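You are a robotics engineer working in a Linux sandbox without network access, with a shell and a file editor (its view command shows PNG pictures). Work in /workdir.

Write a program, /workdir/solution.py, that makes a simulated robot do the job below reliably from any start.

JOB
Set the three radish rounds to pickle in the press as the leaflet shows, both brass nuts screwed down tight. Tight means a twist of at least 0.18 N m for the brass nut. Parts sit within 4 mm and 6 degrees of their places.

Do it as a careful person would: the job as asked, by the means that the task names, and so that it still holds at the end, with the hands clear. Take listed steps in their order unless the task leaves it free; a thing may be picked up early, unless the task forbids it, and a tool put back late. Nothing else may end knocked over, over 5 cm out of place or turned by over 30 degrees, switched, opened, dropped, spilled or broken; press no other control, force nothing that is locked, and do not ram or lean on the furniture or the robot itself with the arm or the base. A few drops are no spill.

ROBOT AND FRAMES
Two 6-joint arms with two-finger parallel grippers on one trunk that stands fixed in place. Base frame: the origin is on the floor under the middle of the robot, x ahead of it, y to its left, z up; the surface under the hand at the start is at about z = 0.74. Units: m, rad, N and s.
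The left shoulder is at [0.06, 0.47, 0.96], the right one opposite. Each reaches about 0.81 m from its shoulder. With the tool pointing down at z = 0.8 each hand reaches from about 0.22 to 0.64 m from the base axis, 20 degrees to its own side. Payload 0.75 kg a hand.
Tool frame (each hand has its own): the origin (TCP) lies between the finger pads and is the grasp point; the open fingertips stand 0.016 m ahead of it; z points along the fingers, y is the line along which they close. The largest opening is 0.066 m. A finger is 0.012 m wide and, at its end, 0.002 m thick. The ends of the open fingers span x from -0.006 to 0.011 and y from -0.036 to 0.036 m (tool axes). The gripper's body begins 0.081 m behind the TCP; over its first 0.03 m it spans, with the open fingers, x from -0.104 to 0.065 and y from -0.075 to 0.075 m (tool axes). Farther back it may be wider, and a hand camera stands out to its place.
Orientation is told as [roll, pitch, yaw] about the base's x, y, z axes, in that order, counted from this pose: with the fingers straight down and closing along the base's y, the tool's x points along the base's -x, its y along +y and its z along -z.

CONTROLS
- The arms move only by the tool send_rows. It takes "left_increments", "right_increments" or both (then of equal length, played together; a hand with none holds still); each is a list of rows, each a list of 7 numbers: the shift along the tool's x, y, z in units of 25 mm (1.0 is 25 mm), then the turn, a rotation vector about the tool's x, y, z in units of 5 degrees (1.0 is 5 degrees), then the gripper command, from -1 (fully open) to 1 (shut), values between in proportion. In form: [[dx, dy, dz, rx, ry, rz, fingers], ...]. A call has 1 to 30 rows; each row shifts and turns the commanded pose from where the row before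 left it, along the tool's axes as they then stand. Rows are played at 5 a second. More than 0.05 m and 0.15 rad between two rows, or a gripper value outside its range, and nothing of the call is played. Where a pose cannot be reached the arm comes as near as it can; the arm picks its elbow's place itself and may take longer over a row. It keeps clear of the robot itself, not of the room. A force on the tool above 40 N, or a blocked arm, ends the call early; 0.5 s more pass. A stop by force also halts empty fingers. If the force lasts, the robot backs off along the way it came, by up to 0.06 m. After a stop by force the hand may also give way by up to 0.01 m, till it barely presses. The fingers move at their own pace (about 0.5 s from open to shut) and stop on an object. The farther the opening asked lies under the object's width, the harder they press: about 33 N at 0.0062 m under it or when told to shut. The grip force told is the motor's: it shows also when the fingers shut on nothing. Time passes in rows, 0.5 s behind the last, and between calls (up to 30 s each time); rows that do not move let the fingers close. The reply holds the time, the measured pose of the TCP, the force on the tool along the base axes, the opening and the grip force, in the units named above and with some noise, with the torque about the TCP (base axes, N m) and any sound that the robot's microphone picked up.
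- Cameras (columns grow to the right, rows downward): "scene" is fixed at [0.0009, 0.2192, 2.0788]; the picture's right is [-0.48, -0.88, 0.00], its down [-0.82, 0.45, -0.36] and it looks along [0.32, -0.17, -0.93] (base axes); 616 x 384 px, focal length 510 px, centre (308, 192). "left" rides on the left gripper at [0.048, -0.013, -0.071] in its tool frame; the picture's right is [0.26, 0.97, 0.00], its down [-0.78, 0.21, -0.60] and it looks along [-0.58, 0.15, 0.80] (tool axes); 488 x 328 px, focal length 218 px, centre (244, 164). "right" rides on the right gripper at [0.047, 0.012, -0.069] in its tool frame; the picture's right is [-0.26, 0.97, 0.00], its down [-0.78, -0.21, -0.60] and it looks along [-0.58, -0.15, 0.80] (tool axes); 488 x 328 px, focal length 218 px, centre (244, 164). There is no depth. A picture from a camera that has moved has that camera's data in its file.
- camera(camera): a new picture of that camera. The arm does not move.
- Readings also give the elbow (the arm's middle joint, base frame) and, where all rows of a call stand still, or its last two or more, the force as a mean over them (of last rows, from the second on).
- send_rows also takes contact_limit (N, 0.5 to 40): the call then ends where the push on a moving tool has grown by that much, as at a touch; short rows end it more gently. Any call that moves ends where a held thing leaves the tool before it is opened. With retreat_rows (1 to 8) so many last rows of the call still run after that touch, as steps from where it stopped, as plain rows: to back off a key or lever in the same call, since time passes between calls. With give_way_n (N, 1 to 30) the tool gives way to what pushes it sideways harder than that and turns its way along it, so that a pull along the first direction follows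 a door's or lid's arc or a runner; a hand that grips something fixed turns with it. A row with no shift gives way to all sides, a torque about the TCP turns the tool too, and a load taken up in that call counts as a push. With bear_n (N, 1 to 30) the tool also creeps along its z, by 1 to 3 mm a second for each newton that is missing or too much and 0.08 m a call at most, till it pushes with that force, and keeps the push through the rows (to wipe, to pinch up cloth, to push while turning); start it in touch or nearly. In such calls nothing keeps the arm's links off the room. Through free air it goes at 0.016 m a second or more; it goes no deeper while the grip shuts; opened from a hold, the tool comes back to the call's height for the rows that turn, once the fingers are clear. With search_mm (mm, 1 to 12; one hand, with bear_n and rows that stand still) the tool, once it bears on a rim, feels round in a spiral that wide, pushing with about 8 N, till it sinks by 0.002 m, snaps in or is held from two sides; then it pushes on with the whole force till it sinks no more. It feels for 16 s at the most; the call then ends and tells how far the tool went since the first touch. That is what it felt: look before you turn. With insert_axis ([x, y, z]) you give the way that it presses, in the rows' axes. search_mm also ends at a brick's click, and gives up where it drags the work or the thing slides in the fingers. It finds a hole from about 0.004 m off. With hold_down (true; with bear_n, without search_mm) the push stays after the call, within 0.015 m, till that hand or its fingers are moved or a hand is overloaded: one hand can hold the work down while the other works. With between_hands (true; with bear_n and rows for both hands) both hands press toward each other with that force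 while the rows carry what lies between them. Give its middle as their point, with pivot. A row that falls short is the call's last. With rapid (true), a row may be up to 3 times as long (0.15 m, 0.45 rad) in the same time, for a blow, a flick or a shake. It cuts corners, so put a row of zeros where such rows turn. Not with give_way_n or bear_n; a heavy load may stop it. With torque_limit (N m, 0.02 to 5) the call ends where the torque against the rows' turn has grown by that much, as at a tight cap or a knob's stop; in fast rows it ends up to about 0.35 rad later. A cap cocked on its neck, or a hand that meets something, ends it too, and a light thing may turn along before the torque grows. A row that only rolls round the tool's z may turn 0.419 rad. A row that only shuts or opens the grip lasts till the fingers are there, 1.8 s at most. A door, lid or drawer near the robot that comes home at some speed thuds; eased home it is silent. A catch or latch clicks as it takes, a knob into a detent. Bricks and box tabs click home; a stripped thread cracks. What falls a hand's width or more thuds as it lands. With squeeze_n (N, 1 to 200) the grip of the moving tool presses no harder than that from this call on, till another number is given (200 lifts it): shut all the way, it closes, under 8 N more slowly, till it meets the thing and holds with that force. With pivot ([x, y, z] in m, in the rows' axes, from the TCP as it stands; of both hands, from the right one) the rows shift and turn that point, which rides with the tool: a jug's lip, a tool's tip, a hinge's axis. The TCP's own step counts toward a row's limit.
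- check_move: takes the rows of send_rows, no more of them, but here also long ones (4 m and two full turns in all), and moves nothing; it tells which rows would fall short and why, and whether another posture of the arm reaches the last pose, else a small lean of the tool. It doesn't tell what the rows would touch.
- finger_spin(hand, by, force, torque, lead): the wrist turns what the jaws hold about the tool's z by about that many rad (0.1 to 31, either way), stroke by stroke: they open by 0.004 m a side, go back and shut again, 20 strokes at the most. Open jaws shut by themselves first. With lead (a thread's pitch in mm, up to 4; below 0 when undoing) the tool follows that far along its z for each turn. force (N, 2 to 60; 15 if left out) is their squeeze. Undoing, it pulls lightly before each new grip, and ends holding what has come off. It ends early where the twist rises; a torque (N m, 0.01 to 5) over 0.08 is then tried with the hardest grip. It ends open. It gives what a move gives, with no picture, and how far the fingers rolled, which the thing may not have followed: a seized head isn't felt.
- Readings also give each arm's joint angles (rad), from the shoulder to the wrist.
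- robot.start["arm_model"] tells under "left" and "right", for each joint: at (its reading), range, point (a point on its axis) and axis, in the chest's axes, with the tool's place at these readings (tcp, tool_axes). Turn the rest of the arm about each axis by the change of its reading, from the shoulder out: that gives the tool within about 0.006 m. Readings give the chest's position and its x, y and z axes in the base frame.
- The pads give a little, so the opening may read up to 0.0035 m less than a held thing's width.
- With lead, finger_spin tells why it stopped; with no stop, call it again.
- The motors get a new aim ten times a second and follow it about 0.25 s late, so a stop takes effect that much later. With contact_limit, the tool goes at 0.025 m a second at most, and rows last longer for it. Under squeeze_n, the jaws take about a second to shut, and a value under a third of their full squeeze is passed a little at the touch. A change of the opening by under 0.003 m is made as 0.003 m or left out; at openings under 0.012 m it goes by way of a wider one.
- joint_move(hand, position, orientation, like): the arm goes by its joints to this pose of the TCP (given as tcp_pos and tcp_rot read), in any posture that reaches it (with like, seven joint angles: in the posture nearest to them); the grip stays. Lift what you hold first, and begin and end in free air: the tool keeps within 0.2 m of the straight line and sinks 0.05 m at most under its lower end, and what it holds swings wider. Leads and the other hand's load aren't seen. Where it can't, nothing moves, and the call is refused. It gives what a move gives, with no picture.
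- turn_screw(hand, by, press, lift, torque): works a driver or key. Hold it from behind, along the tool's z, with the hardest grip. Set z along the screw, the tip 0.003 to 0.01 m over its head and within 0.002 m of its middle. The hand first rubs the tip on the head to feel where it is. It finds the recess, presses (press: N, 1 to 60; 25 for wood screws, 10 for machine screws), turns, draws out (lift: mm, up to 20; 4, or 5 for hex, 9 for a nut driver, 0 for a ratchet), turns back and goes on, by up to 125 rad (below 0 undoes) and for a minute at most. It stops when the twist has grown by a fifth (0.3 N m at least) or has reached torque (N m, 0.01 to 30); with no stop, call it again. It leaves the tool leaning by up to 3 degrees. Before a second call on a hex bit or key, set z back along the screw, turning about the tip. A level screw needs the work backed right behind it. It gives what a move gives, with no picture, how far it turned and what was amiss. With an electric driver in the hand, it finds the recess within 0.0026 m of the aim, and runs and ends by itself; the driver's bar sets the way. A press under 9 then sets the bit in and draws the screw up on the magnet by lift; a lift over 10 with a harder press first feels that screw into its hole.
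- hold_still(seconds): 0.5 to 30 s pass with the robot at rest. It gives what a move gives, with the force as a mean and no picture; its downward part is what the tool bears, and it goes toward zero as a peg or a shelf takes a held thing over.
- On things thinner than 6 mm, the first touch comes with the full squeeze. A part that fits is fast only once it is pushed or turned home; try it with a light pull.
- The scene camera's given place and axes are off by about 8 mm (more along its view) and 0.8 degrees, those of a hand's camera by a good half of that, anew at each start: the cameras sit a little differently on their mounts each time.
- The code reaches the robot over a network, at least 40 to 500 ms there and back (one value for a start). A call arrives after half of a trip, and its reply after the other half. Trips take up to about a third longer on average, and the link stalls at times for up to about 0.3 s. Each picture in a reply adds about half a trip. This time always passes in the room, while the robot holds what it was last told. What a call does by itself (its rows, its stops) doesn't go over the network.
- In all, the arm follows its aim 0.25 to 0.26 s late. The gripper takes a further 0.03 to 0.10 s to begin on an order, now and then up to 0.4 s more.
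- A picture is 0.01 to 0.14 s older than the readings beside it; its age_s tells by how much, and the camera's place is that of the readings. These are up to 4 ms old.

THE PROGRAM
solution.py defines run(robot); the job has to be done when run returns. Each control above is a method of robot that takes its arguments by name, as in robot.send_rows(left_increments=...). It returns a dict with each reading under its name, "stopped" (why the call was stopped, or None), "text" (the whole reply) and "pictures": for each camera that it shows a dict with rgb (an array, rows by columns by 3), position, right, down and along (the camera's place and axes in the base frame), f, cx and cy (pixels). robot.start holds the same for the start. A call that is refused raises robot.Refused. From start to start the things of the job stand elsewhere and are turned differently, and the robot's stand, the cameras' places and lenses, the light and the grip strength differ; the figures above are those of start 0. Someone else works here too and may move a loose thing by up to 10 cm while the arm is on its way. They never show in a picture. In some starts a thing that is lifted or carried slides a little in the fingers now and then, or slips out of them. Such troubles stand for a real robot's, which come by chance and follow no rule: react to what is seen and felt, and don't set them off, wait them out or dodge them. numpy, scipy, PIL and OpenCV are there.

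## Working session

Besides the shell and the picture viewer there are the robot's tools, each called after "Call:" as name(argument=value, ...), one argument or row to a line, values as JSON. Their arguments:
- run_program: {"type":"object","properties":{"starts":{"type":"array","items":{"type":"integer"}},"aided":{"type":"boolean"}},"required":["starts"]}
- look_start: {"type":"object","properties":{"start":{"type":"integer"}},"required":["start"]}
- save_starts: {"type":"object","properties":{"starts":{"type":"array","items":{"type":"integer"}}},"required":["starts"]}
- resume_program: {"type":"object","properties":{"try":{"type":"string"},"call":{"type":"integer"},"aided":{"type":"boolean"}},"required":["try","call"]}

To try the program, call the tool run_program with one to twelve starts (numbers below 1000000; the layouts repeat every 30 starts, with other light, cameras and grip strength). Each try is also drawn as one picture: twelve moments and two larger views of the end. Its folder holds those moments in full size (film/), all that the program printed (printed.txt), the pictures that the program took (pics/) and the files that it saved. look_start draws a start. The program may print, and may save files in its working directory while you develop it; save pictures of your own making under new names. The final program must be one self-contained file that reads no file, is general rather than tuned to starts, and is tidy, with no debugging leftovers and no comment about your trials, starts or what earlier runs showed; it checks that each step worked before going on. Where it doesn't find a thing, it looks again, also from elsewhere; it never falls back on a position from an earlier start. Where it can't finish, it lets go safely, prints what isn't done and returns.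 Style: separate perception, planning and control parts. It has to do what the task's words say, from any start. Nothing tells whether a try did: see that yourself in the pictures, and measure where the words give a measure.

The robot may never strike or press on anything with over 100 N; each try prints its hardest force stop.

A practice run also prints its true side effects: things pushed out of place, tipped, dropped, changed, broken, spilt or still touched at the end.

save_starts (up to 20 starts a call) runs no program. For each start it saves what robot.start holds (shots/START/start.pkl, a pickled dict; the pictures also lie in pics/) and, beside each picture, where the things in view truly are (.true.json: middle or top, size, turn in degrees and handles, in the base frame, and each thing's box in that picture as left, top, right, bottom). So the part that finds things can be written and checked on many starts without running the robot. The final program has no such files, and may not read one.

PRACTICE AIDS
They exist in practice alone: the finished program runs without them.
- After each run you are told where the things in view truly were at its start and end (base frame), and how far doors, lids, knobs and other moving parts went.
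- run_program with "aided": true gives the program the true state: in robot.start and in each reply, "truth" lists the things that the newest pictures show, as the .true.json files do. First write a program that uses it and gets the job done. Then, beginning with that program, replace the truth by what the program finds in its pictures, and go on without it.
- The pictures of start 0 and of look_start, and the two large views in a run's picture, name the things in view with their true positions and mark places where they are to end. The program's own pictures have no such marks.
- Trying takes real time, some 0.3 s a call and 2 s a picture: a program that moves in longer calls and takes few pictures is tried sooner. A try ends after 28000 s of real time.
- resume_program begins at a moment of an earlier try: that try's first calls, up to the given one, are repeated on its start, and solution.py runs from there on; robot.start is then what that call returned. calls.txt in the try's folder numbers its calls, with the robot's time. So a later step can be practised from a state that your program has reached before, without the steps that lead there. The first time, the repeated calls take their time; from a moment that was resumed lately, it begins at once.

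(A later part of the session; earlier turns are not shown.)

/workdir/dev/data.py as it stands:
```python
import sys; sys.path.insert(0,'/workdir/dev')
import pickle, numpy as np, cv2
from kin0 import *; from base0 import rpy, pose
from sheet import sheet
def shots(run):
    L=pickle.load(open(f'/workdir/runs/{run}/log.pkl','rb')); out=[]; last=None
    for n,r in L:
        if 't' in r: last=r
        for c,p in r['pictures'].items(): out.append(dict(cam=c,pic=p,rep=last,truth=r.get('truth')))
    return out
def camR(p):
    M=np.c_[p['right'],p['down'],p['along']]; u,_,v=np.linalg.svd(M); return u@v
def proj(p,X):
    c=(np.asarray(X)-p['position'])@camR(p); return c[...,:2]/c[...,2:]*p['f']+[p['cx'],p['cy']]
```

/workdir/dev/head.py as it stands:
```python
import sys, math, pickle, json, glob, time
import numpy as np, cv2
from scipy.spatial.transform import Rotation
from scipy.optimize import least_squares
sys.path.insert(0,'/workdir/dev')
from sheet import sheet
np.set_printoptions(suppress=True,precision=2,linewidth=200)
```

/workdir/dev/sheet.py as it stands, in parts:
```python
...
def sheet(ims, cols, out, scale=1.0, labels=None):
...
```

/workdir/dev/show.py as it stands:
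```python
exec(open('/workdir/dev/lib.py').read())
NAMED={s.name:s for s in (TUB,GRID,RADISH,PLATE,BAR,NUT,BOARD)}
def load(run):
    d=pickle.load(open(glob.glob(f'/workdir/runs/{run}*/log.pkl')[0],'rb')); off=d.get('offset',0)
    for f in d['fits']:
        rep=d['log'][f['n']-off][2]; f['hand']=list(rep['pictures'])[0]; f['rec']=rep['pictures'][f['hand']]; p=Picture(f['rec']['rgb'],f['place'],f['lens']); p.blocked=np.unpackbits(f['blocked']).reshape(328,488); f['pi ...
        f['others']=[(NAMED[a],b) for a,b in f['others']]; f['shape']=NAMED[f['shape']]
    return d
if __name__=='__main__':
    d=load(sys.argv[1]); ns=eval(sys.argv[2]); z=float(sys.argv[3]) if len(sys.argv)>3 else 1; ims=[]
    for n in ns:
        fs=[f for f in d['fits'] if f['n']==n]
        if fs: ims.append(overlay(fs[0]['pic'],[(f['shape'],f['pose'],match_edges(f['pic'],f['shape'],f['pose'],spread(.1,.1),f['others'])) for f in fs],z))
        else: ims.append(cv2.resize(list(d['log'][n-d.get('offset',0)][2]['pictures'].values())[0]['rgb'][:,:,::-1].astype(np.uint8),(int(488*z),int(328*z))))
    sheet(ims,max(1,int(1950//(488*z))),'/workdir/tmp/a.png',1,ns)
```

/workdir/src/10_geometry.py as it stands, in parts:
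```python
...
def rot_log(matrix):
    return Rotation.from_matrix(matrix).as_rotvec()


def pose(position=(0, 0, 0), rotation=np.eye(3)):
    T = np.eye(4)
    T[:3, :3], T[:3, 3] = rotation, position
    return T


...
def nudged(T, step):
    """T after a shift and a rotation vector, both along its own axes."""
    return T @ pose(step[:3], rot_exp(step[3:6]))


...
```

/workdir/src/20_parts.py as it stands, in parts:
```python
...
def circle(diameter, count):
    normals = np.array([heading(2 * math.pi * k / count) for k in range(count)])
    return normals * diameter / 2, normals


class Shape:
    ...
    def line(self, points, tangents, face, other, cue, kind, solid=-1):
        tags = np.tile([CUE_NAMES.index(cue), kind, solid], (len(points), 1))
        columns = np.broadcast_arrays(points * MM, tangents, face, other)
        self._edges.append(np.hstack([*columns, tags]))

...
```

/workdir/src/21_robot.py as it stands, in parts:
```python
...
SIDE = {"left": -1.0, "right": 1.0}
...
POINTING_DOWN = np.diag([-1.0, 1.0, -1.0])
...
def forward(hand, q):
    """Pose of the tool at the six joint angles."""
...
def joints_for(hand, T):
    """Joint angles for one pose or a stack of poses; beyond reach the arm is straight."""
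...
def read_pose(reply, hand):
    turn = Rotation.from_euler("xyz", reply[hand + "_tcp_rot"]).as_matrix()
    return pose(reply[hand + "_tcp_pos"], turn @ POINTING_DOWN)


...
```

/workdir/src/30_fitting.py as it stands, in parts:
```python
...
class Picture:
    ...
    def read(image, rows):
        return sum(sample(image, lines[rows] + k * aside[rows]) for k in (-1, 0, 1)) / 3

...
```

Call:
run_program(
  starts=[21,7],
  aided=true,
)

```text
start 21: the program ran to its end; ended at 369 s after 230 calls; force stops 0; side effects: pp radish2 is still touched; picture: runs/019_start21/film.png
truly, at the start (base frame, m): radish round middle [0.575, 0.103, 0.751], turned -47.0 degrees; radish round middle [0.304, -0.096, 0.751], turned -89.0 degrees; radish round middle [0.517, -0.291, 0.751], turned -85.0 degrees; press tub middle [0.497, -0.08, 0.799], turned -90.0 degrees; drain grid middle [0.396, 0.144, 0.751], turned 4.0 degrees; pressing plate middle [0.623, -0.094, 0.76], turned -93.0 degrees; cross bar middle [0.606, -0.324, 0.748], turned -81.0 degrees; brass nut middle [0.44, -0.313, 0.749], turned -169.0 degrees; brass nut middle [0.394, -0.258, 0.749], turned 1.0 degrees; small cutting board middle [0.372, -0.08, 0.743], turned -90.0 degrees; thumb nut middle [0.437, -0.58, 0.75], turned -90.0 degrees; noodle chute middle [0.497, 0.298, 0.764], turned 180.0 degrees; fan guard middle [0.607, -0.595, 0.774], turned -90.0 degrees; thumb nut middle [0.437, -0.66, 0.75], turned -90.0 degrees; noodle chute middle [0.497, 0.368, 0.764], turned 180.0 degrees; leaflet middle [0.807, -0.137, 0.873], turned -85.0 degrees
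truly, at the end (base frame, m): radish round middle [0.575, 0.103, 0.751], turned -47.0 degrees; radish round middle [0.474, -0.015, 0.778], turned -121.0 degrees; radish round middle [0.476, -0.071, 0.873], turned 5.0 degrees; press tub middle [0.474, -0.014, 0.799], turned -90.0 degrees; drain grid middle [0.473, -0.013, 0.774], turned 90.0 degrees; pressing plate middle [0.623, -0.094, 0.76], turned -93.0 degrees; cross bar middle [0.606, -0.324, 0.748], turned -81.0 degrees; brass nut middle [0.44, -0.313, 0.749], turned -169.0 degrees; brass nut middle [0.394, -0.258, 0.749], turned 1.0 degrees; small cutting board middle [0.372, -0.08, 0.743], turned -90.0 degrees; short post middle [0.367, 0.512, 0.771], turned -90.0 degrees; short post middle [0.412, 0.512, 0.771], turned -90.0 degrees; medium post middle [0.457, 0.512, 0.791], turned -90.0 degrees; leaflet middle [0.807, -0.137, 0.873], turned -85.0 degrees; medium post middle [0.502, 0.512, 0.791], turned -90.0 degrees; tall post middle [0.547, 0.512, 0.811], turned -90.0 degrees

start 7: the program ran to its end; ended at 353 s after 211 calls; force stops 0; side effects: pp radish2 is still touched; picture: runs/019_start7/film.png
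truly, at the start (base frame, m): radish round middle [0.344, 0.228, 0.751], turned -60.0 degrees; radish round middle [0.309, 0.087, 0.751], turned 22.0 degrees; radish round middle [0.298, -0.191, 0.751], turned -10.0 degrees; press tub middle [0.484, 0.046, 0.799], turned -92.0 degrees; drain grid middle [0.51, 0.318, 0.751], turned -12.0 degrees; pressing plate middle [0.644, 0.158, 0.76], turned -84.0 degrees; cross bar middle [0.497, -0.12, 0.748], turned 0.0 degrees; brass nut middle [0.612, -0.18, 0.749], turned -70.0 degrees; brass nut middle [0.494, -0.202, 0.749], turned 82.0 degrees; small cutting board middle [0.372, 0.07, 0.743], turned -90.0 degrees; noodle chute middle [0.497, 0.448, 0.764], turned 180.0 degrees; noodle chute middle [0.497, 0.518, 0.764], turned 180.0 degrees; thumb nut middle [0.437, -0.43, 0.75], turned -90.0 degrees
truly, at the end (base frame, m): radish round middle [0.344, 0.228, 0.751], turned -60.0 degrees; radish round middle [0.472, 0.013, 0.778], turned -115.0 degrees; radish round middle [0.474, -0.046, 0.849], turned -146.0 degrees; press tub middle [0.474, 0.011, 0.799], turned -90.0 degrees; drain grid middle [0.472, 0.012, 0.774], turned -90.0 degrees; pressing plate middle [0.644, 0.158, 0.76], turned -84.0 degrees; cross bar middle [0.362, -0.14, 0.748], turned -44.0 degrees; brass nut middle [0.612, -0.18, 0.749], turned -70.0 degrees; brass nut middle [0.494, -0.202, 0.749], turned 82.0 degrees; small cutting board middle [0.372, 0.07, 0.743], turned -90.0 degrees; short post middle [0.367, 0.662, 0.771], turned -90.0 degrees; short post middle [0.412, 0.662, 0.771], turned -90.0 degrees; medium post middle [0.457, 0.662, 0.791], turned -90.0 degrees; medium post middle [0.502, 0.662, 0.791], turned -90.0 degrees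; noodle chute middle [0.497, 0.588, 0.764], turned 180.0 degrees; leaflet middle [0.82, 0.102, 0.873], turned -93.0 degrees
```

```bash
cd /workdir; sed -n '/radish/,$p' runs/019_start21/dev.txt; sed -n '/CARRY radish/,$p' runs/019_start7/dev.txt
```

```text
[152 245s] CARRY radish round left lean 20 merit 3.9 [308.2 -96.5] -> a radish round in bay 2
[154 250s]    fit radis 0.98/47 [-5.6 -0.3 -1.7] [ 0.7  1.2 -0. ] err [ 1.2  3.9 -1.7] yaw 0.0 tilt 1.4/0
[155 252s]    settle l 0 [1.9 2.  6.9] 
[156 252s]    fit radis 1.00/48 [ 0.3  0.1 -0.7] [-1.1 -0.5 -0. ] err [ 1.5  3.9 -2.3] yaw 0.0 tilt 0.8/0
[157 253s]    fingers 62 -> 61.9 0.1
[157 253s]    settle l 0 [1.9 0.  9.9] 
[160 257s]    descend l 3 [ 1.3  1.5 -2.6] False
[161 259s]    fingers 0 -> 44.8 10.2
[164 261s]    fit radis 1.00/37 [ 2.2 -0.2 -0.5] [ 0.6 -1.2 -0.1] err [ 2.8  4.  -3. ] yaw 0.0 tilt 0.9/1
[166 266s]    fit radis 0.89/31 [-0.6 -0.1  0.3] [-0.1  0.5 -0. ] err [ 2.1  5.2 -1.6] yaw 0.0 tilt 0.8/1
[166 266s]    fit tub 0.99/78 [-0.   1.1 -0.1] [ 0.3  0.4 -0.5] err [ 2.8  5.4 -0.1] yaw 0.8 tilt 0.5/0
[168 270s]    fit radis 0.97/35 [ 0.  -0.2  0.1] [-0.2 -0.1 -0. ] err [ 1.5  4.8 -2.9] yaw 0.0 tilt 0.9/1
[168 270s]    fit tub 1.00/37 [ 0.1  0.7 -0.7] [-0.1  0.2 -0.5] err [ 1.9  5.7 -0.8] yaw 0.3 tilt 0.7/0
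[169 271s]    settle l 1 [0.7 1.1 3.8] 
[170 271s]    fit radis 0.97/34 [-0.2  0.1  0.1] [0.2 0.2 0. ] err [ 2.1  5.5 -2.8] yaw 0.0 tilt 0.6/1
[170 271s]    fit tub 1.00/54 [0.7 0.1 0.2] [ 0.2  0.2 -0.1] err [ 2.   6.7 -0.6] yaw 0.3 tilt 0.9/0
[170 271s]    settle l 0 [0.1 1.1 4.9] 
[175 276s]    descend l 5 [ 2.9 -0.8  1.6] False
[175 276s]    descend l 0 [ 2.9 -0.8  1.6] False
[175 276s]    descend l 0 [ 2.9 -0.8  1.6] False
[178 280s]    settle l 3 [ 1.6  2.8 -6.9] 
[182 284s]    descend l 4 [ 1.3 18.9  6.9] True
[183 285s]    fingers 51 -> 47.1 0.1
[188 292s]    fit tub 1.00/126 [-1.1 -0.9 -0.2] [0.3 0.2 0.6] err [ 1.8  4.9 -0.2] yaw 0.8 tilt 0.4/0
[189 292s]    fit radis 1.00/48 [-2.3 -2.  -1.5] [-0.9 -2.5  0. ] err [1.1 7.9 1.2] yaw 0.0 tilt 2.8/0
[189 292s]   SEAT est [1.6 0.7 1.4] true [(array([-1.,  0., 27.]), 0)]
[189 292s] CARRY radish round right lean 0 merit 4.1 [ 525.7 -287. ] -> a radish round in bay 1
[194 308s]    fit radis 0.98/47 [ 0.7  1.7 -0.2] [-1.7 -1.1  0. ] err [ 7.6  2.1 -0.3] yaw 0.0 tilt 2.0/0
[195 310s]    settle r 0 [0.5 1.1 2.4] 
[196 310s]    fit radis 0.98/47 [ 0.1 -0.2 -1.2] [-0.6  0.3  0. ] err [ 7.5  2.3 -1.4] yaw 0.0 tilt 2.4/0
[197 311s]    fingers 62 -> 61.6 0.1
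[197 311s]    settle r 0 [1.  0.  3.7] 
[200 315s]    descend r 3 [ 2.   0.1 -0.5] False
[201 316s]    fingers 0 -> 44.8 10.3
[204 319s]    fit radis 0.73/24 [ 1.5 -0.7 -3. ] [-0.  -1.9  0. ] err [ 7.3  3.8 -4.1] yaw 0.0 tilt 3.8/0
[208 336s]    fit radis 0.57/20 [-0.   0.2  0.4] [ 0.9 -0.2  0. ] err [ 3.7  3.9 -3.2] yaw 0.0 tilt 1.1/4
[208 336s]    fit tub 1.00/53 [-0.4 -0.1 -1.3] [0.4 0.2 0.3] err [ 2.1  4.5 -1.3] yaw 1.1 tilt 0.5/0
[210 339s]    fit radis 0.79/27 [-0.3  0.6  0.4] [1.2 3.5 0.1] err [ 3.5  3.4 -3.5] yaw 0.0 tilt 3.2/2
[210 339s]    fit tub 1.00/30 [ 0.  -0.  -0.5] [-0.  -0.2 -0.5] err [ 2.1  4.3 -1.8] yaw 0.6 tilt 0.4/0
[212 342s]    settle r 2 [ 0.8 -0.7  0.6] 
[213 342s]    fit radis 0.66/23 [ 0.6 -0.1 -0.3] [ 1.6 -3.7  0. ] err [ 2.4  4.3 -3.7] yaw 0.0 tilt 4.0/1
[213 342s]    fit tub 0.90/40 [-0.  -0.1 -0.3] [-0.5  0.1  0.1] err [ 1.8  4.4 -2.1] yaw 0.7 tilt 0.2/0
[216 345s]    settle r 3 [0.8 0.4 5.1] 
[220 349s]    descend r 4 [ 1.9 23.2 -0.6] True
[224 357s]    descend r 2 [ 1.  21.6 -6.8] True
[228 366s]    descend r 2 [ 3.4 27.5 -7.3] True
[228 366s] SETBACK the radish round does not go in
[230 369s] ring handling of the above exception, another exception occurred:

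Traceback (most recent call last):
  File "solution.py", line 2075, in run
    for s in seats[sum(t.seat is not None for t in job.world.things):UPTO]: job.fill(s)
                                                                            ~~~~~~~~^^^
  File "solution.py", line 1993, in fill
    self.recover(why)
    ~~~~~~~~~~~~^^^^^
  File "solution.py", line 2034, in recover
    def recover(self,why): P('SETBACK',why); robot.setbacks=getattr(robot,'_r') and robot.__dict__.get('setbacks',0)+1; assert robot.setbacks<=MAX_SETBACKS; old_r(self,why)
                                                                                                                                                             ~~~~~^^^^^^^^^^
  File "solution.py", line 1968, in recover
    assert not arm.load
           ^^^^^^^^^^^^
AssertionError

[131 219s] CARRY radish round left lean 20 merit 4.1 [310.2  84.8] -> a radish round in bay 2
[134 227s]    fit radis 0.94/45 [-3.5 -0.4 -0.7] [ 0.4 -0.1  0. ] err [-0.8 -5.  -0.7] yaw 0.0 tilt 0.4/0
[135 229s]    settle l 0 [1.7 4.1 0.1] 
[136 229s]    fit radis 0.94/45 [ 0.6 -0.2 -0.5] [-0.1 -0.8 -0. ] err [-0.3 -4.8 -1.2] yaw 0.0 tilt 0.9/0
[137 230s]    fingers 62 -> 62.1 0.1
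[137 230s]    settle l 0 [1.  0.  5.8] 
[140 234s]    descend l 3 [ 2.4  1.4 -6.9] False
[141 236s]    fingers 0 -> 45.2 9.7
[144 239s]    fit radis 0.92/36 [ 2.2  0.6 -1.8] [-0.4  1.4  0.1] err [ 0.9 -2.7 -2.7] yaw 0.0 tilt 0.7/0
[147 250s]    fit radis 1.00/39 [-0.1  0.2 -0.1] [ 0.2 -0.4  0. ] err [ 3.4 -4.6 -1.5] yaw 0.0 tilt 0.8/1
[147 250s]    fit tub 0.98/92 [-3.8 -0.4  0.7] [ 0.6  0.4 -0.5] err [ 1.5 -4.6  0.7] yaw -1.0 tilt 0.7/0
[149 254s]    fit radis 1.00/39 [-0.4 -0.1  0.2] [-0.1  0.4 -0. ] err [ 3.3 -3.4 -1.5] yaw 0.0 tilt 1.6/1
[149 254s]    fit tub 1.00/53 [ 1.3 -0.5 -0.6] [ 0.6 -0.  -0.5] err [ 2.6 -3.3  0.1] yaw -1.5 tilt 1.2/0
[152 258s]    settle l 3 [ 0.8  0.8 -2.9] 
[153 258s]    fit radis 0.97/38 [ 0.  0. -0.] [ 0.1 -0.   0. ] err [ 2.8 -4.  -1.4] yaw 0.0 tilt 1.3/1
[153 258s]    fit tub 1.00/49 [0.8 0.1 0.1] [ 0.3  0.3 -0.2] err [ 2.8 -2.2  0.2] yaw -1.7 tilt 1.6/0
[154 259s]    settle l 1 [0.8 0.2 1.7] 
[159 265s]    descend l 5 [2.1 4.7 6.6] False
[160 266s]    descend l 1 [1.  0.1 4.5] False
[161 267s]    descend l 1 [ 2.6 -3.1 -6.5] False
[163 269s]    settle l 2 [ 0.8 -0.5  0.3] 
[167 274s]    descend l 4 [ 1.9 14.7 -5. ] True
[168 279s]    fingers 51 -> 45.8 0.1
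[173 286s]    fit tub 0.98/144 [-2.3  0.6  0.7] [0.5 0.4 0.8] err [ 1.1 -4.8  0.7] yaw -0.9 tilt 0.7/0
[174 286s]    fit radis 0.98/47 [-3.4 -1.5  2.6] [ 0.2 -1.4 -0. ] err [-0.1 -2.1  1.9] yaw 0.0 tilt 1.6/0
[174 286s]   SEAT est [4.6 3.2 1.3] true [(array([ 2.,  2., 27.]), 0)]
[174 286s] CARRY radish round right lean -8 merit 4.1 [ 293.7 -194.7] -> a radish round in bay 1
[178 300s]    fit radis 0.92/44 [-0.7  0.5  2.7] [-0.3  4.8  0. ] err [-4.5 -3.1  2.7] yaw 0.0 tilt 4.8/0
[179 302s]    settle r 0 [1.8 1.6 1.3] 
[180 302s]    fit radis 0.98/47 [ 1.   0.3 -1.9] [ 1.3 -1.2 -0. ] err [-4.1 -2.7  0.8] yaw 0.0 tilt 3.7/0
[181 303s]    fingers 62 -> 62.1 0.2
[181 303s]    settle r 0 [1.  0.  1.4] 
[184 307s]    descend r 3 [2.  0.4 3.4] False
[185 309s]    fingers 0 -> 44.4 9.9
[188 312s]    fit radis 0.66/23 [ 0.8  0.3 -3.3] [-0.7 -1.1  0. ] err [-3.5 -2.1 -1.9] yaw 0.0 tilt 2.5/0
[190 318s]    fit radis 0.89/31 [1.4 0.6 0.2] [ 1.5 -3.1  0. ] err [-0.7 -3.4 -2.5] yaw 0.0 tilt 3.8/3
[190 318s]    fit tub 1.00/55 [ 1.6  0.  -1.1] [0.2 0.7 0.5] err [ 0.9 -2.9 -1.1] yaw -0.4 tilt 0.7/0
[192 322s]    fit radis 0.89/31 [-0.9 -0.2  1.1] [-0.7  1.8 -0. ] err [ 0.4 -4.1 -1.7] yaw 0.0 tilt 1.7/3
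[192 322s]    fit tub 1.00/34 [-1.2 -0.1  0.1] [ 0.1  0.1 -0.6] err [ 1.1 -4.  -1. ] yaw -1.0 tilt 0.8/0
[192 322s]    settle r 0 [0.6 3.  1.5] 
[193 322s]    fit radis 0.70/23 [-1.2  0.   1.7] [-0.3 -1.   0. ] err [ 0.5 -2.7 -0.1] yaw 0.0 tilt 1.8/3
[193 322s]    fit tub 1.00/34 [-0.   0.1 -0. ] [ 0.1 -0.  -0.1] err [ 1.1 -4.1 -1. ] yaw -1.1 tilt 0.9/0
[195 325s]    settle r 2 [ 0.8 -0.3  1.5] 
[199 330s]    descend r 4 [ 1.3 28.   1.2] True
[205 341s]    descend r 4 [ 0.7 13.4  0.5] True
[209 350s]    descend r 2 [1.7 6.9 1.8] False
[209 350s] SETBACK the radish round does not go in
[211 353s] ring handling of the above exception, another exception occurred:

Traceback (most recent call last):
  File "solution.py", line 2075, in run
    for s in seats[sum(t.seat is not None for t in job.world.things):UPTO]: job.fill(s)
                                                                            ~~~~~~~~^^^
  File "solution.py", line 1993, in fill
    self.recover(why)
    ~~~~~~~~~~~~^^^^^
  File "solution.py", line 2034, in recover
    def recover(self,why): P('SETBACK',why); robot.setbacks=getattr(robot,'_r') and robot.__dict__.get('setbacks',0)+1; assert robot.setbacks<=MAX_SETBACKS; old_r(self,why)
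                                                                                                                                                             ~~~~~^^^^^^^^^^
  File "solution.py", line 1968, in recover
    assert not arm.load
           ^^^^^^^^^^^^
AssertionError
```

```bash
cd /workdir; python dev/show.py 019_start21 "[204,208,210,213,170,189]" 1.3; python dev/trace.py 019_start21 213 230;  python dev/trace.py 019_start7 193 210; python dev/trace.py 019_start7 166 170
```

```text
214 r 2 daim [-29 -68 110  57 -87 -36] dq [-17 -35  86  51 -80 -21] lag [ -5 -42  -2   5   0 -11] [475.5 -66.9 829.9] F [ 6  6 -1] 
215 r 2 daim [ -4 -18  16   4  -7 -11] dq [ -4 -19  19   9 -10 -18] lag [ -6 -41  -5   0   3  -4] [475.4 -67.3 835.7] F [ 5  4 -2] 
216 r 2 daim [ 0  0  0 -9  0 12] dq [-1 -7 13 -3 -7  1] lag [ -5 -34 -18  -6  10   8] [475.8 -69.  836.1] F [ 6  5 -1] 
217 r 2 daim [  0  32 -13  -1  -8   6] dq [ 0  3 -2 -6 -8  9] lag [ -4  -5 -29  -2  10   4] [477.9 -68.8 835.1] F [-5 -4  0] 
218 r 2 daim [ 0 16 -4  7 -1 -8] dq [  0  23 -16   6   5  -3] lag [ -4 -12 -17  -1   4  -1] [477.3 -67.9 826.7] F [-4 -3 -1] 
219 r 2 daim [  0   2  30   0 -26  -1] dq [  0   2  15   0 -23   0] lag [ -4 -11  -3  -1   2  -1] [477.6 -67.7 821.2] F [0 2 0] 
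220 r 3 daim [  0 -26 -17   0  21   0] dq [-1 -1  3  1 12 -2] lag [ -3 -36 -23  -2  11   1] [475.7 -70.2 820.9] F [ 3  2 -2] 
221 r 24 daim [  7  23  14   0 -13   4] dq [ 2 -3 12 -5 -8  6] lag [  2 -11 -21   4   5  -1] [475.  -71.1 818.9] F [-3 -2 -1] 
222 r 2 daim [ -4 -16  -1  -9   5   7] dq [ 0  2 -5 -3  9  3] lag [ -1 -29 -16  -2   1   3] [474.9 -72.1 819.1] F [ 3  2 -1] 
223 r 2 daim [  0  19  10   8 -34 -10] dq [ -1  -1   2   3 -34   0] lag [ 0 -9 -8  3  1 -6] [479.5 -67.8 819.3] F [1 2 1] 
224 r 2 daim [  0 -25 -16   0  19   0] dq [ 0  1 -2  3 16 -1] lag [  0 -35 -23   0   4  -5] [477.  -69.2 819.3] F [ 3  3 -1] 
225 r 24 daim [  3   7  14   1 -14  -1] dq [-2  2 -7 -4 -8 -1] lag [  5 -30  -2   5  -2  -4] [480.5 -68.4 820. ] F [4 3 0] 
226 r 2 daim [ -6   4 -20 -10  13  10] dq [-1  0 -1  0  7  0] lag [ -1 -26 -20  -5   4   6] [480.1 -69.3 820.3] F [-2 -1 -2] 
227 r 2 daim [  6  15  17   7 -13  -7] dq [  2  -3   5  -3 -10   4] lag [ 4 -9 -8  5  1 -6] [480.4 -68.3 820.4] F [0 0 1] 
228 r 2 daim [  0 -25 -16   0  19   0] dq [  0   2 -21   2  28   0] lag [  3 -36  -4   3  -8  -5] [479.7 -68.  825.2] F [-2 -2 -2] 
229 r 2 daim [ -4  10 -18  -8  18  11] dq [ 0  0 -4 -1  9  2] lag [ -2 -27 -17  -5   2   3] [479.  -68.4 826.1] F [ 0 -1 -2] 
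230 r 8 daim [   0  -50 -123    0  162    7] dq [ -1 -50 -96  -3 143  12] lag [ -1 -26 -45  -2  21  -2] [479.1 -69.4 883.3] F [ 0  2 -2] 
194 r 2 daim [ 12 -31  47 -25 -40  12] dq [  5  -7  49 -26 -50   6] lag [  4 -41  -5  -1   0   6] [474.1 -51.8 828.3] F [ 6  5 -1] 
195 r 2 daim [  0   0 -28   6  27   2] dq [  1  -3 -14   4  24   3] lag [  3 -39 -19   1   4   5] [472.6 -51.4 834. ] F [ 0 -1 -1] 
196 r 2 daim [  0  17  30   0 -35  -6] dq [  0   2  14  -1 -32   0] lag [  3 -23  -3   2   1  -1] [474.6 -49.9 829.1] F [ 2  2 -1] 
197 r 2 daim [  0   7  13   1 -13  -5] dq [  0  -1  13   1 -10  -1] lag [  3 -15  -3   3  -2  -5] [473.6 -50.7 825.7] F [1 0 0] 
198 r 2 daim [  0  12   2   1 -10  -4] dq [  0   4   9   0 -18   0] lag [  3  -7 -10   4   5  -9] [474.  -50.2 821. ] F [1 0 1] 
199 r 3 daim [  0 -29 -19   0  25   6] dq [  0  -1 -11   0  26  -2] lag [  3 -35 -18   4   4  -1] [472.1 -51.7 824.4] F [ 0 -1 -2] 
200 r 24 daim [  0  23  15   1 -13  -6] dq [ -1   4   8   3 -13  -8] lag [  4 -16 -11   1   4   2] [472.2 -51.7 820.2] F [0 0 0] 
201 r 2 daim [ -4 -15  -4  -1   0   2] dq [ 0  0  2 -1 -1  0] lag [ -1 -31 -17   1   4   3] [472.  -51.9 819.9] F [ 1  0 -1] 
202 r 2 daim [  0  21   6  -2 -20   6] dq [ 0  4  0 -2 -8  3] lag [ -1 -14 -12   1  -8   6] [472.9 -51.5 817.6] F [-5 -5  0] 
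203 r 2 daim [  0  13   2   3 -16   0] dq [ -1  11   0   6 -21   0] lag [  0 -12 -10  -2  -2   7] [474.4 -49.3 811.7] F [-2 -2  0] 
204 r 2 daim [ 0  9  7 -6 -6  0] dq [  0   5   7  -1 -14   1] lag [  0  -8 -10  -7   5   5] [474.7 -49.5 806.5] F [0 1 1] 
205 r 3 daim [  0 -29 -15   0  22   2] dq [  0   0 -12  -6  30   1] lag [  0 -37 -13  -1  -2   7] [473.3 -52.  809.8] F [-1 -1 -1] 
206 r 24 daim [  3  24  13   0 -12  -6] dq [ -1   0  14  -1 -13   5] lag [  4 -13 -14   0  -1  -4] [473.  -53.2 805.9] F [-5 -5  0] 
207 r 2 daim [ -4 -18  -1   0   5   7] dq [ 1 -1  1 -2 -4  3] lag [ -1 -30 -17   3   7   1] [473.4 -52.8 806.1] F [ 3  4 -2] 
208 r 2 daim [  0  21   6   8 -19 -13] dq [ -1   2   6   7 -12  -2] lag [  0 -12 -17   3   0 -11] [473.2 -51.9 803.3] F [-4 -4  0] 
209 r 2 daim [  0   6 -14   0   0  -9] dq [  0   7 -13   0   2 -11] lag [ -1 -13 -17   4  -2  -8] [474.8 -50.3 803.3] F [-5 -4  1] 
210 r 2 daim [  0 -18   2  -3   5  12] dq [ 0  0 -3 -2  1  1] lag [ -1 -31 -13   2   2   2] [475.2 -50.  803.9] F [ 2  3 -1] 
166 l 2 daim [-12  11   0   2  -3  -5] dq [ 0  3 -6  0  5  1] lag [-11   0  -5   6  -9  -6] [475.2  10.9 790.9] F [-8  7  9] 
167 l 3 daim [  0 -35  -2  -5  22  13] dq [-4 -2  2 -1 15 -1] lag [ -7 -34  -8   2  -1   8] [474.6  14.4 790.9] F [ 0 -1 -2] 
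168 l 1 daim [0 0 0 0 0 0] dq [ 1 -1  0 -3  1  4] lag [ -8 -33  -8   4  -3   4] [474.5  14.5 791.2] F [ 2 -3 -3] 
169 l 2 daim [10  6  4 -3 -7 -2] dq [ 0 -1  2 -1 -3  0] lag [  2 -26  -6   2  -6   1] [474.7  14.5 791.1] F [ 1 -1  4] 
170 l 8 daim [  0 -89 -66 -21 137  51] dq [  1 -69 -61 -15 132  41] lag [  1 -46 -11  -3  -1  11] [473.3  13.9 848.7] F [ 0  0 -2] 
```

View /workdir/tmp/a.png

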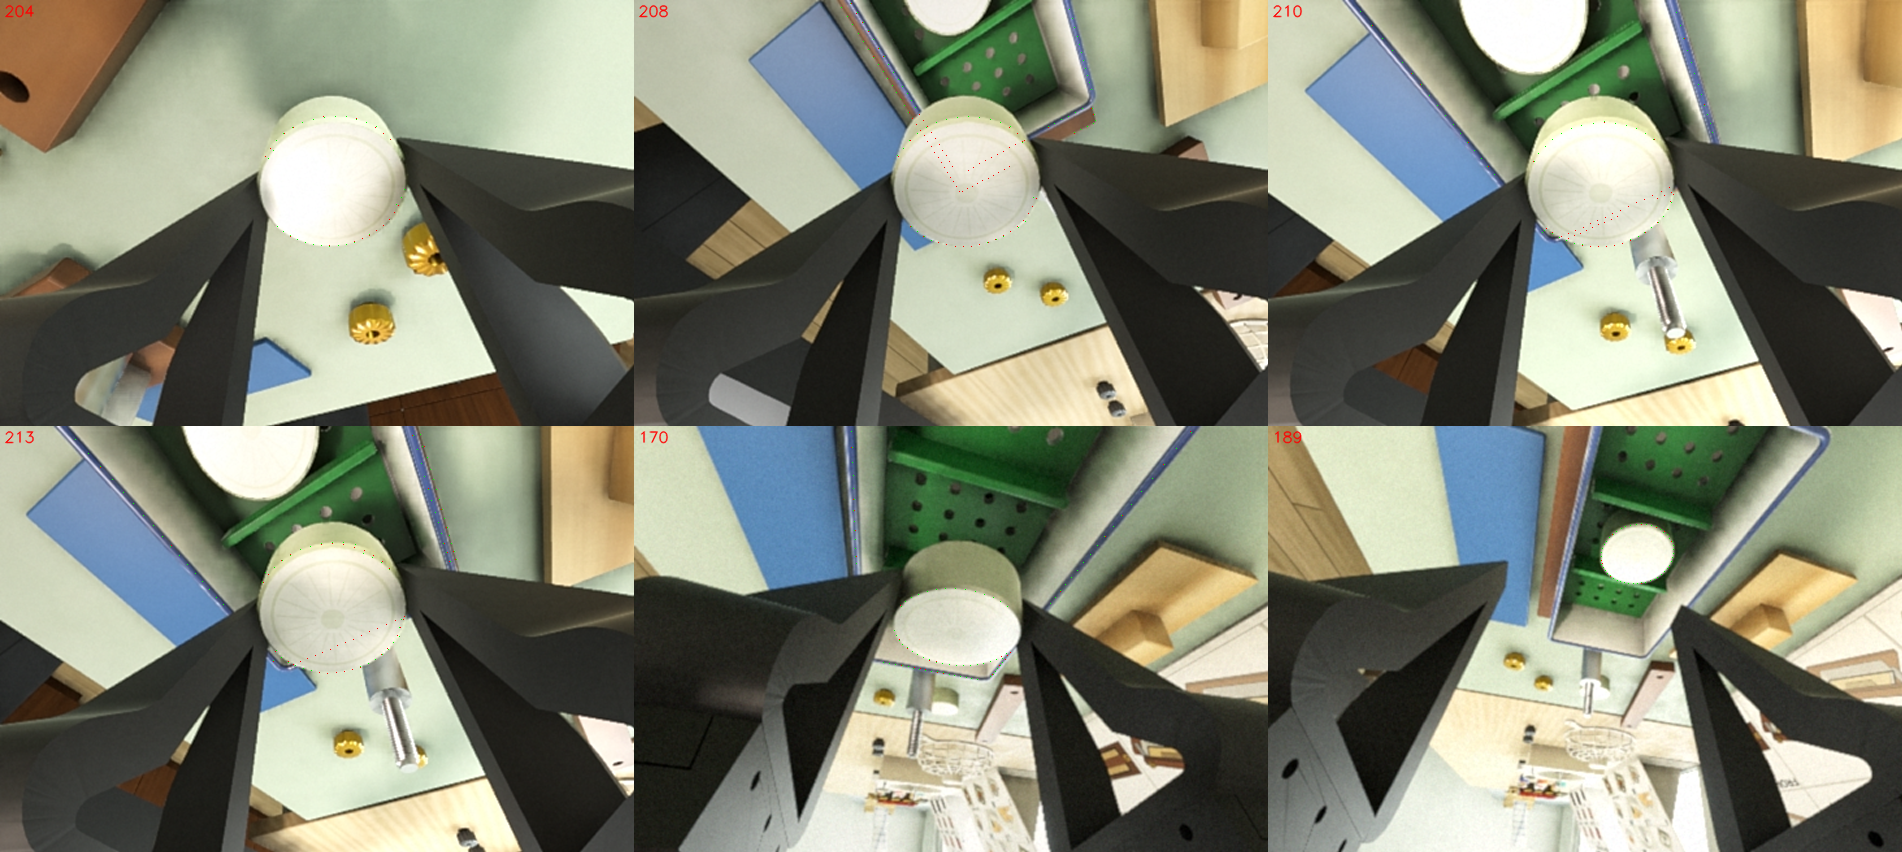

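```bash
cd /workdir; cat > dev/tq.py <<'E'
exec(open('/workdir/dev/lib.py').read())
def jac(h,q):
    T=forward(h,q); c=[]
    for k in range(6):
        U=forward(h,q+1e-6*np.eye(6)[k]); c.append(np.r_[(U-T)[:3,3],rot_log(U[:3,:3]@T[:3,:3].T)]/1e-6)
    return np.array(c).T
def rows(run):
    d=pickle.load(open(glob.glob(f'/workdir/runs/{run}*/log.pkl')[0],'rb')); off=d.get('offset',0); cmd={h:read_pose(d['log'][0][2],h) for h in SIDE}; last={}; out=[]
    for n,(name,kw,rep) in enumerate(d['log']):
        for h in SIDE:
            if name=='joint_move' and kw['hand']==h: cmd[h]=pose(kw['position'],Rotation.from_euler('xyz',kw['orientation']).as_matrix()@POINTING_DOWN)
            elif name=='send_rows' and h+'_increments' in kw:
                for r in kw[h+'_increments']: cmd[h]=nudged(cmd[h],np.r_[np.array(r[:3])*.025,np.radians(r[3:6])*5])
            else: continue
            q=joints_for(h,read_pose(rep,h)); c=joints_for(h,cmd[h]); tau=jac(h,q).T@np.r_[rep[h+'_ft_force'],rep[h+'_moment']]
            if h in last: out.append(dict(n=n+off,h=h,q=q,lag=c-q,dq=q-last[h][1],da=c-last[h][0],tau=tau,F=np.array(rep[h+'_ft_force']),z=forward(h,q+d['errors'][h][:6])[2,3]))
            last[h]=(c,q)
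    return out
if __name__=='__main__':
    ims=[]
    for run in ('019_start21','019_start7'):
      R=rows(run)
      for h in SIDE:
        r=[x for x in R if x['h']==h]; o=[]
        for j in range(6):
            im=np.full((260,320,3),255,np.uint8); s=[3,4,3,1,1,1][j]; cv2.line(im,(160,0),(160,260),(200,200,200)); cv2.line(im,(0,130),(320,130),(200,200,200))
            for t in range(-6,7): cv2.line(im,(155,int(130-t/s*100)),(165,int(130-t/s*100)),(0,0,0))
            for x in r:
                col=(0,0,255) if x['dq'][j]>.008 else (255,0,0) if x['dq'][j]<-.008 else (120,120,120)
                cv2.circle(im,(int(160+x['lag'][j]*3000),int(130-x['tau'][j]/s*100)),2,col,-1)
            ims.append(im)
            up=np.array([x['tau'][j] for x in r if x['dq'][j]>.008]); dn=np.array([x['tau'][j] for x in r if x['dq'][j]<-.008])
            k=np.polyfit([x['lag'][j] for x in r],[x['tau'][j] for x in r],1)
            o.append(f'{np.median(up):.2f}/{np.median(dn):.2f} k{k[0]:.0f}')
        print(run,h,*o,sep=' | ')
    sheet(ims,6,'/workdir/tmp/a.png',1)
E
python dev/tq.py
```

```text
019_start21 | left | -0.06/0.21 k-54 | -0.16/0.57 k-29 | -0.51/0.34 k-35 | -0.00/-0.01 k-19 | -0.14/-0.05 k-24 | -0.03/0.01 k-3
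019_start21 | right | 0.06/0.12 k-36 | 0.04/0.03 k-6 | -0.79/1.08 k-53 | 0.04/0.04 k7 | -0.18/-0.11 k-8 | -0.02/0.02 k-3
019_start7 | left | -0.10/0.22 k-29 | -0.16/0.11 k-39 | -0.67/0.64 k-72 | 0.06/-0.00 k0 | -0.01/0.00 k-56 | -0.03/0.02 k-3
019_start7 | right | -0.20/0.19 k-61 | -0.02/0.36 k-36 | -0.46/0.94 k-83 | 0.03/0.02 k-28 | 0.15/-0.01 k-54 | -0.03/0.05 k-5
```

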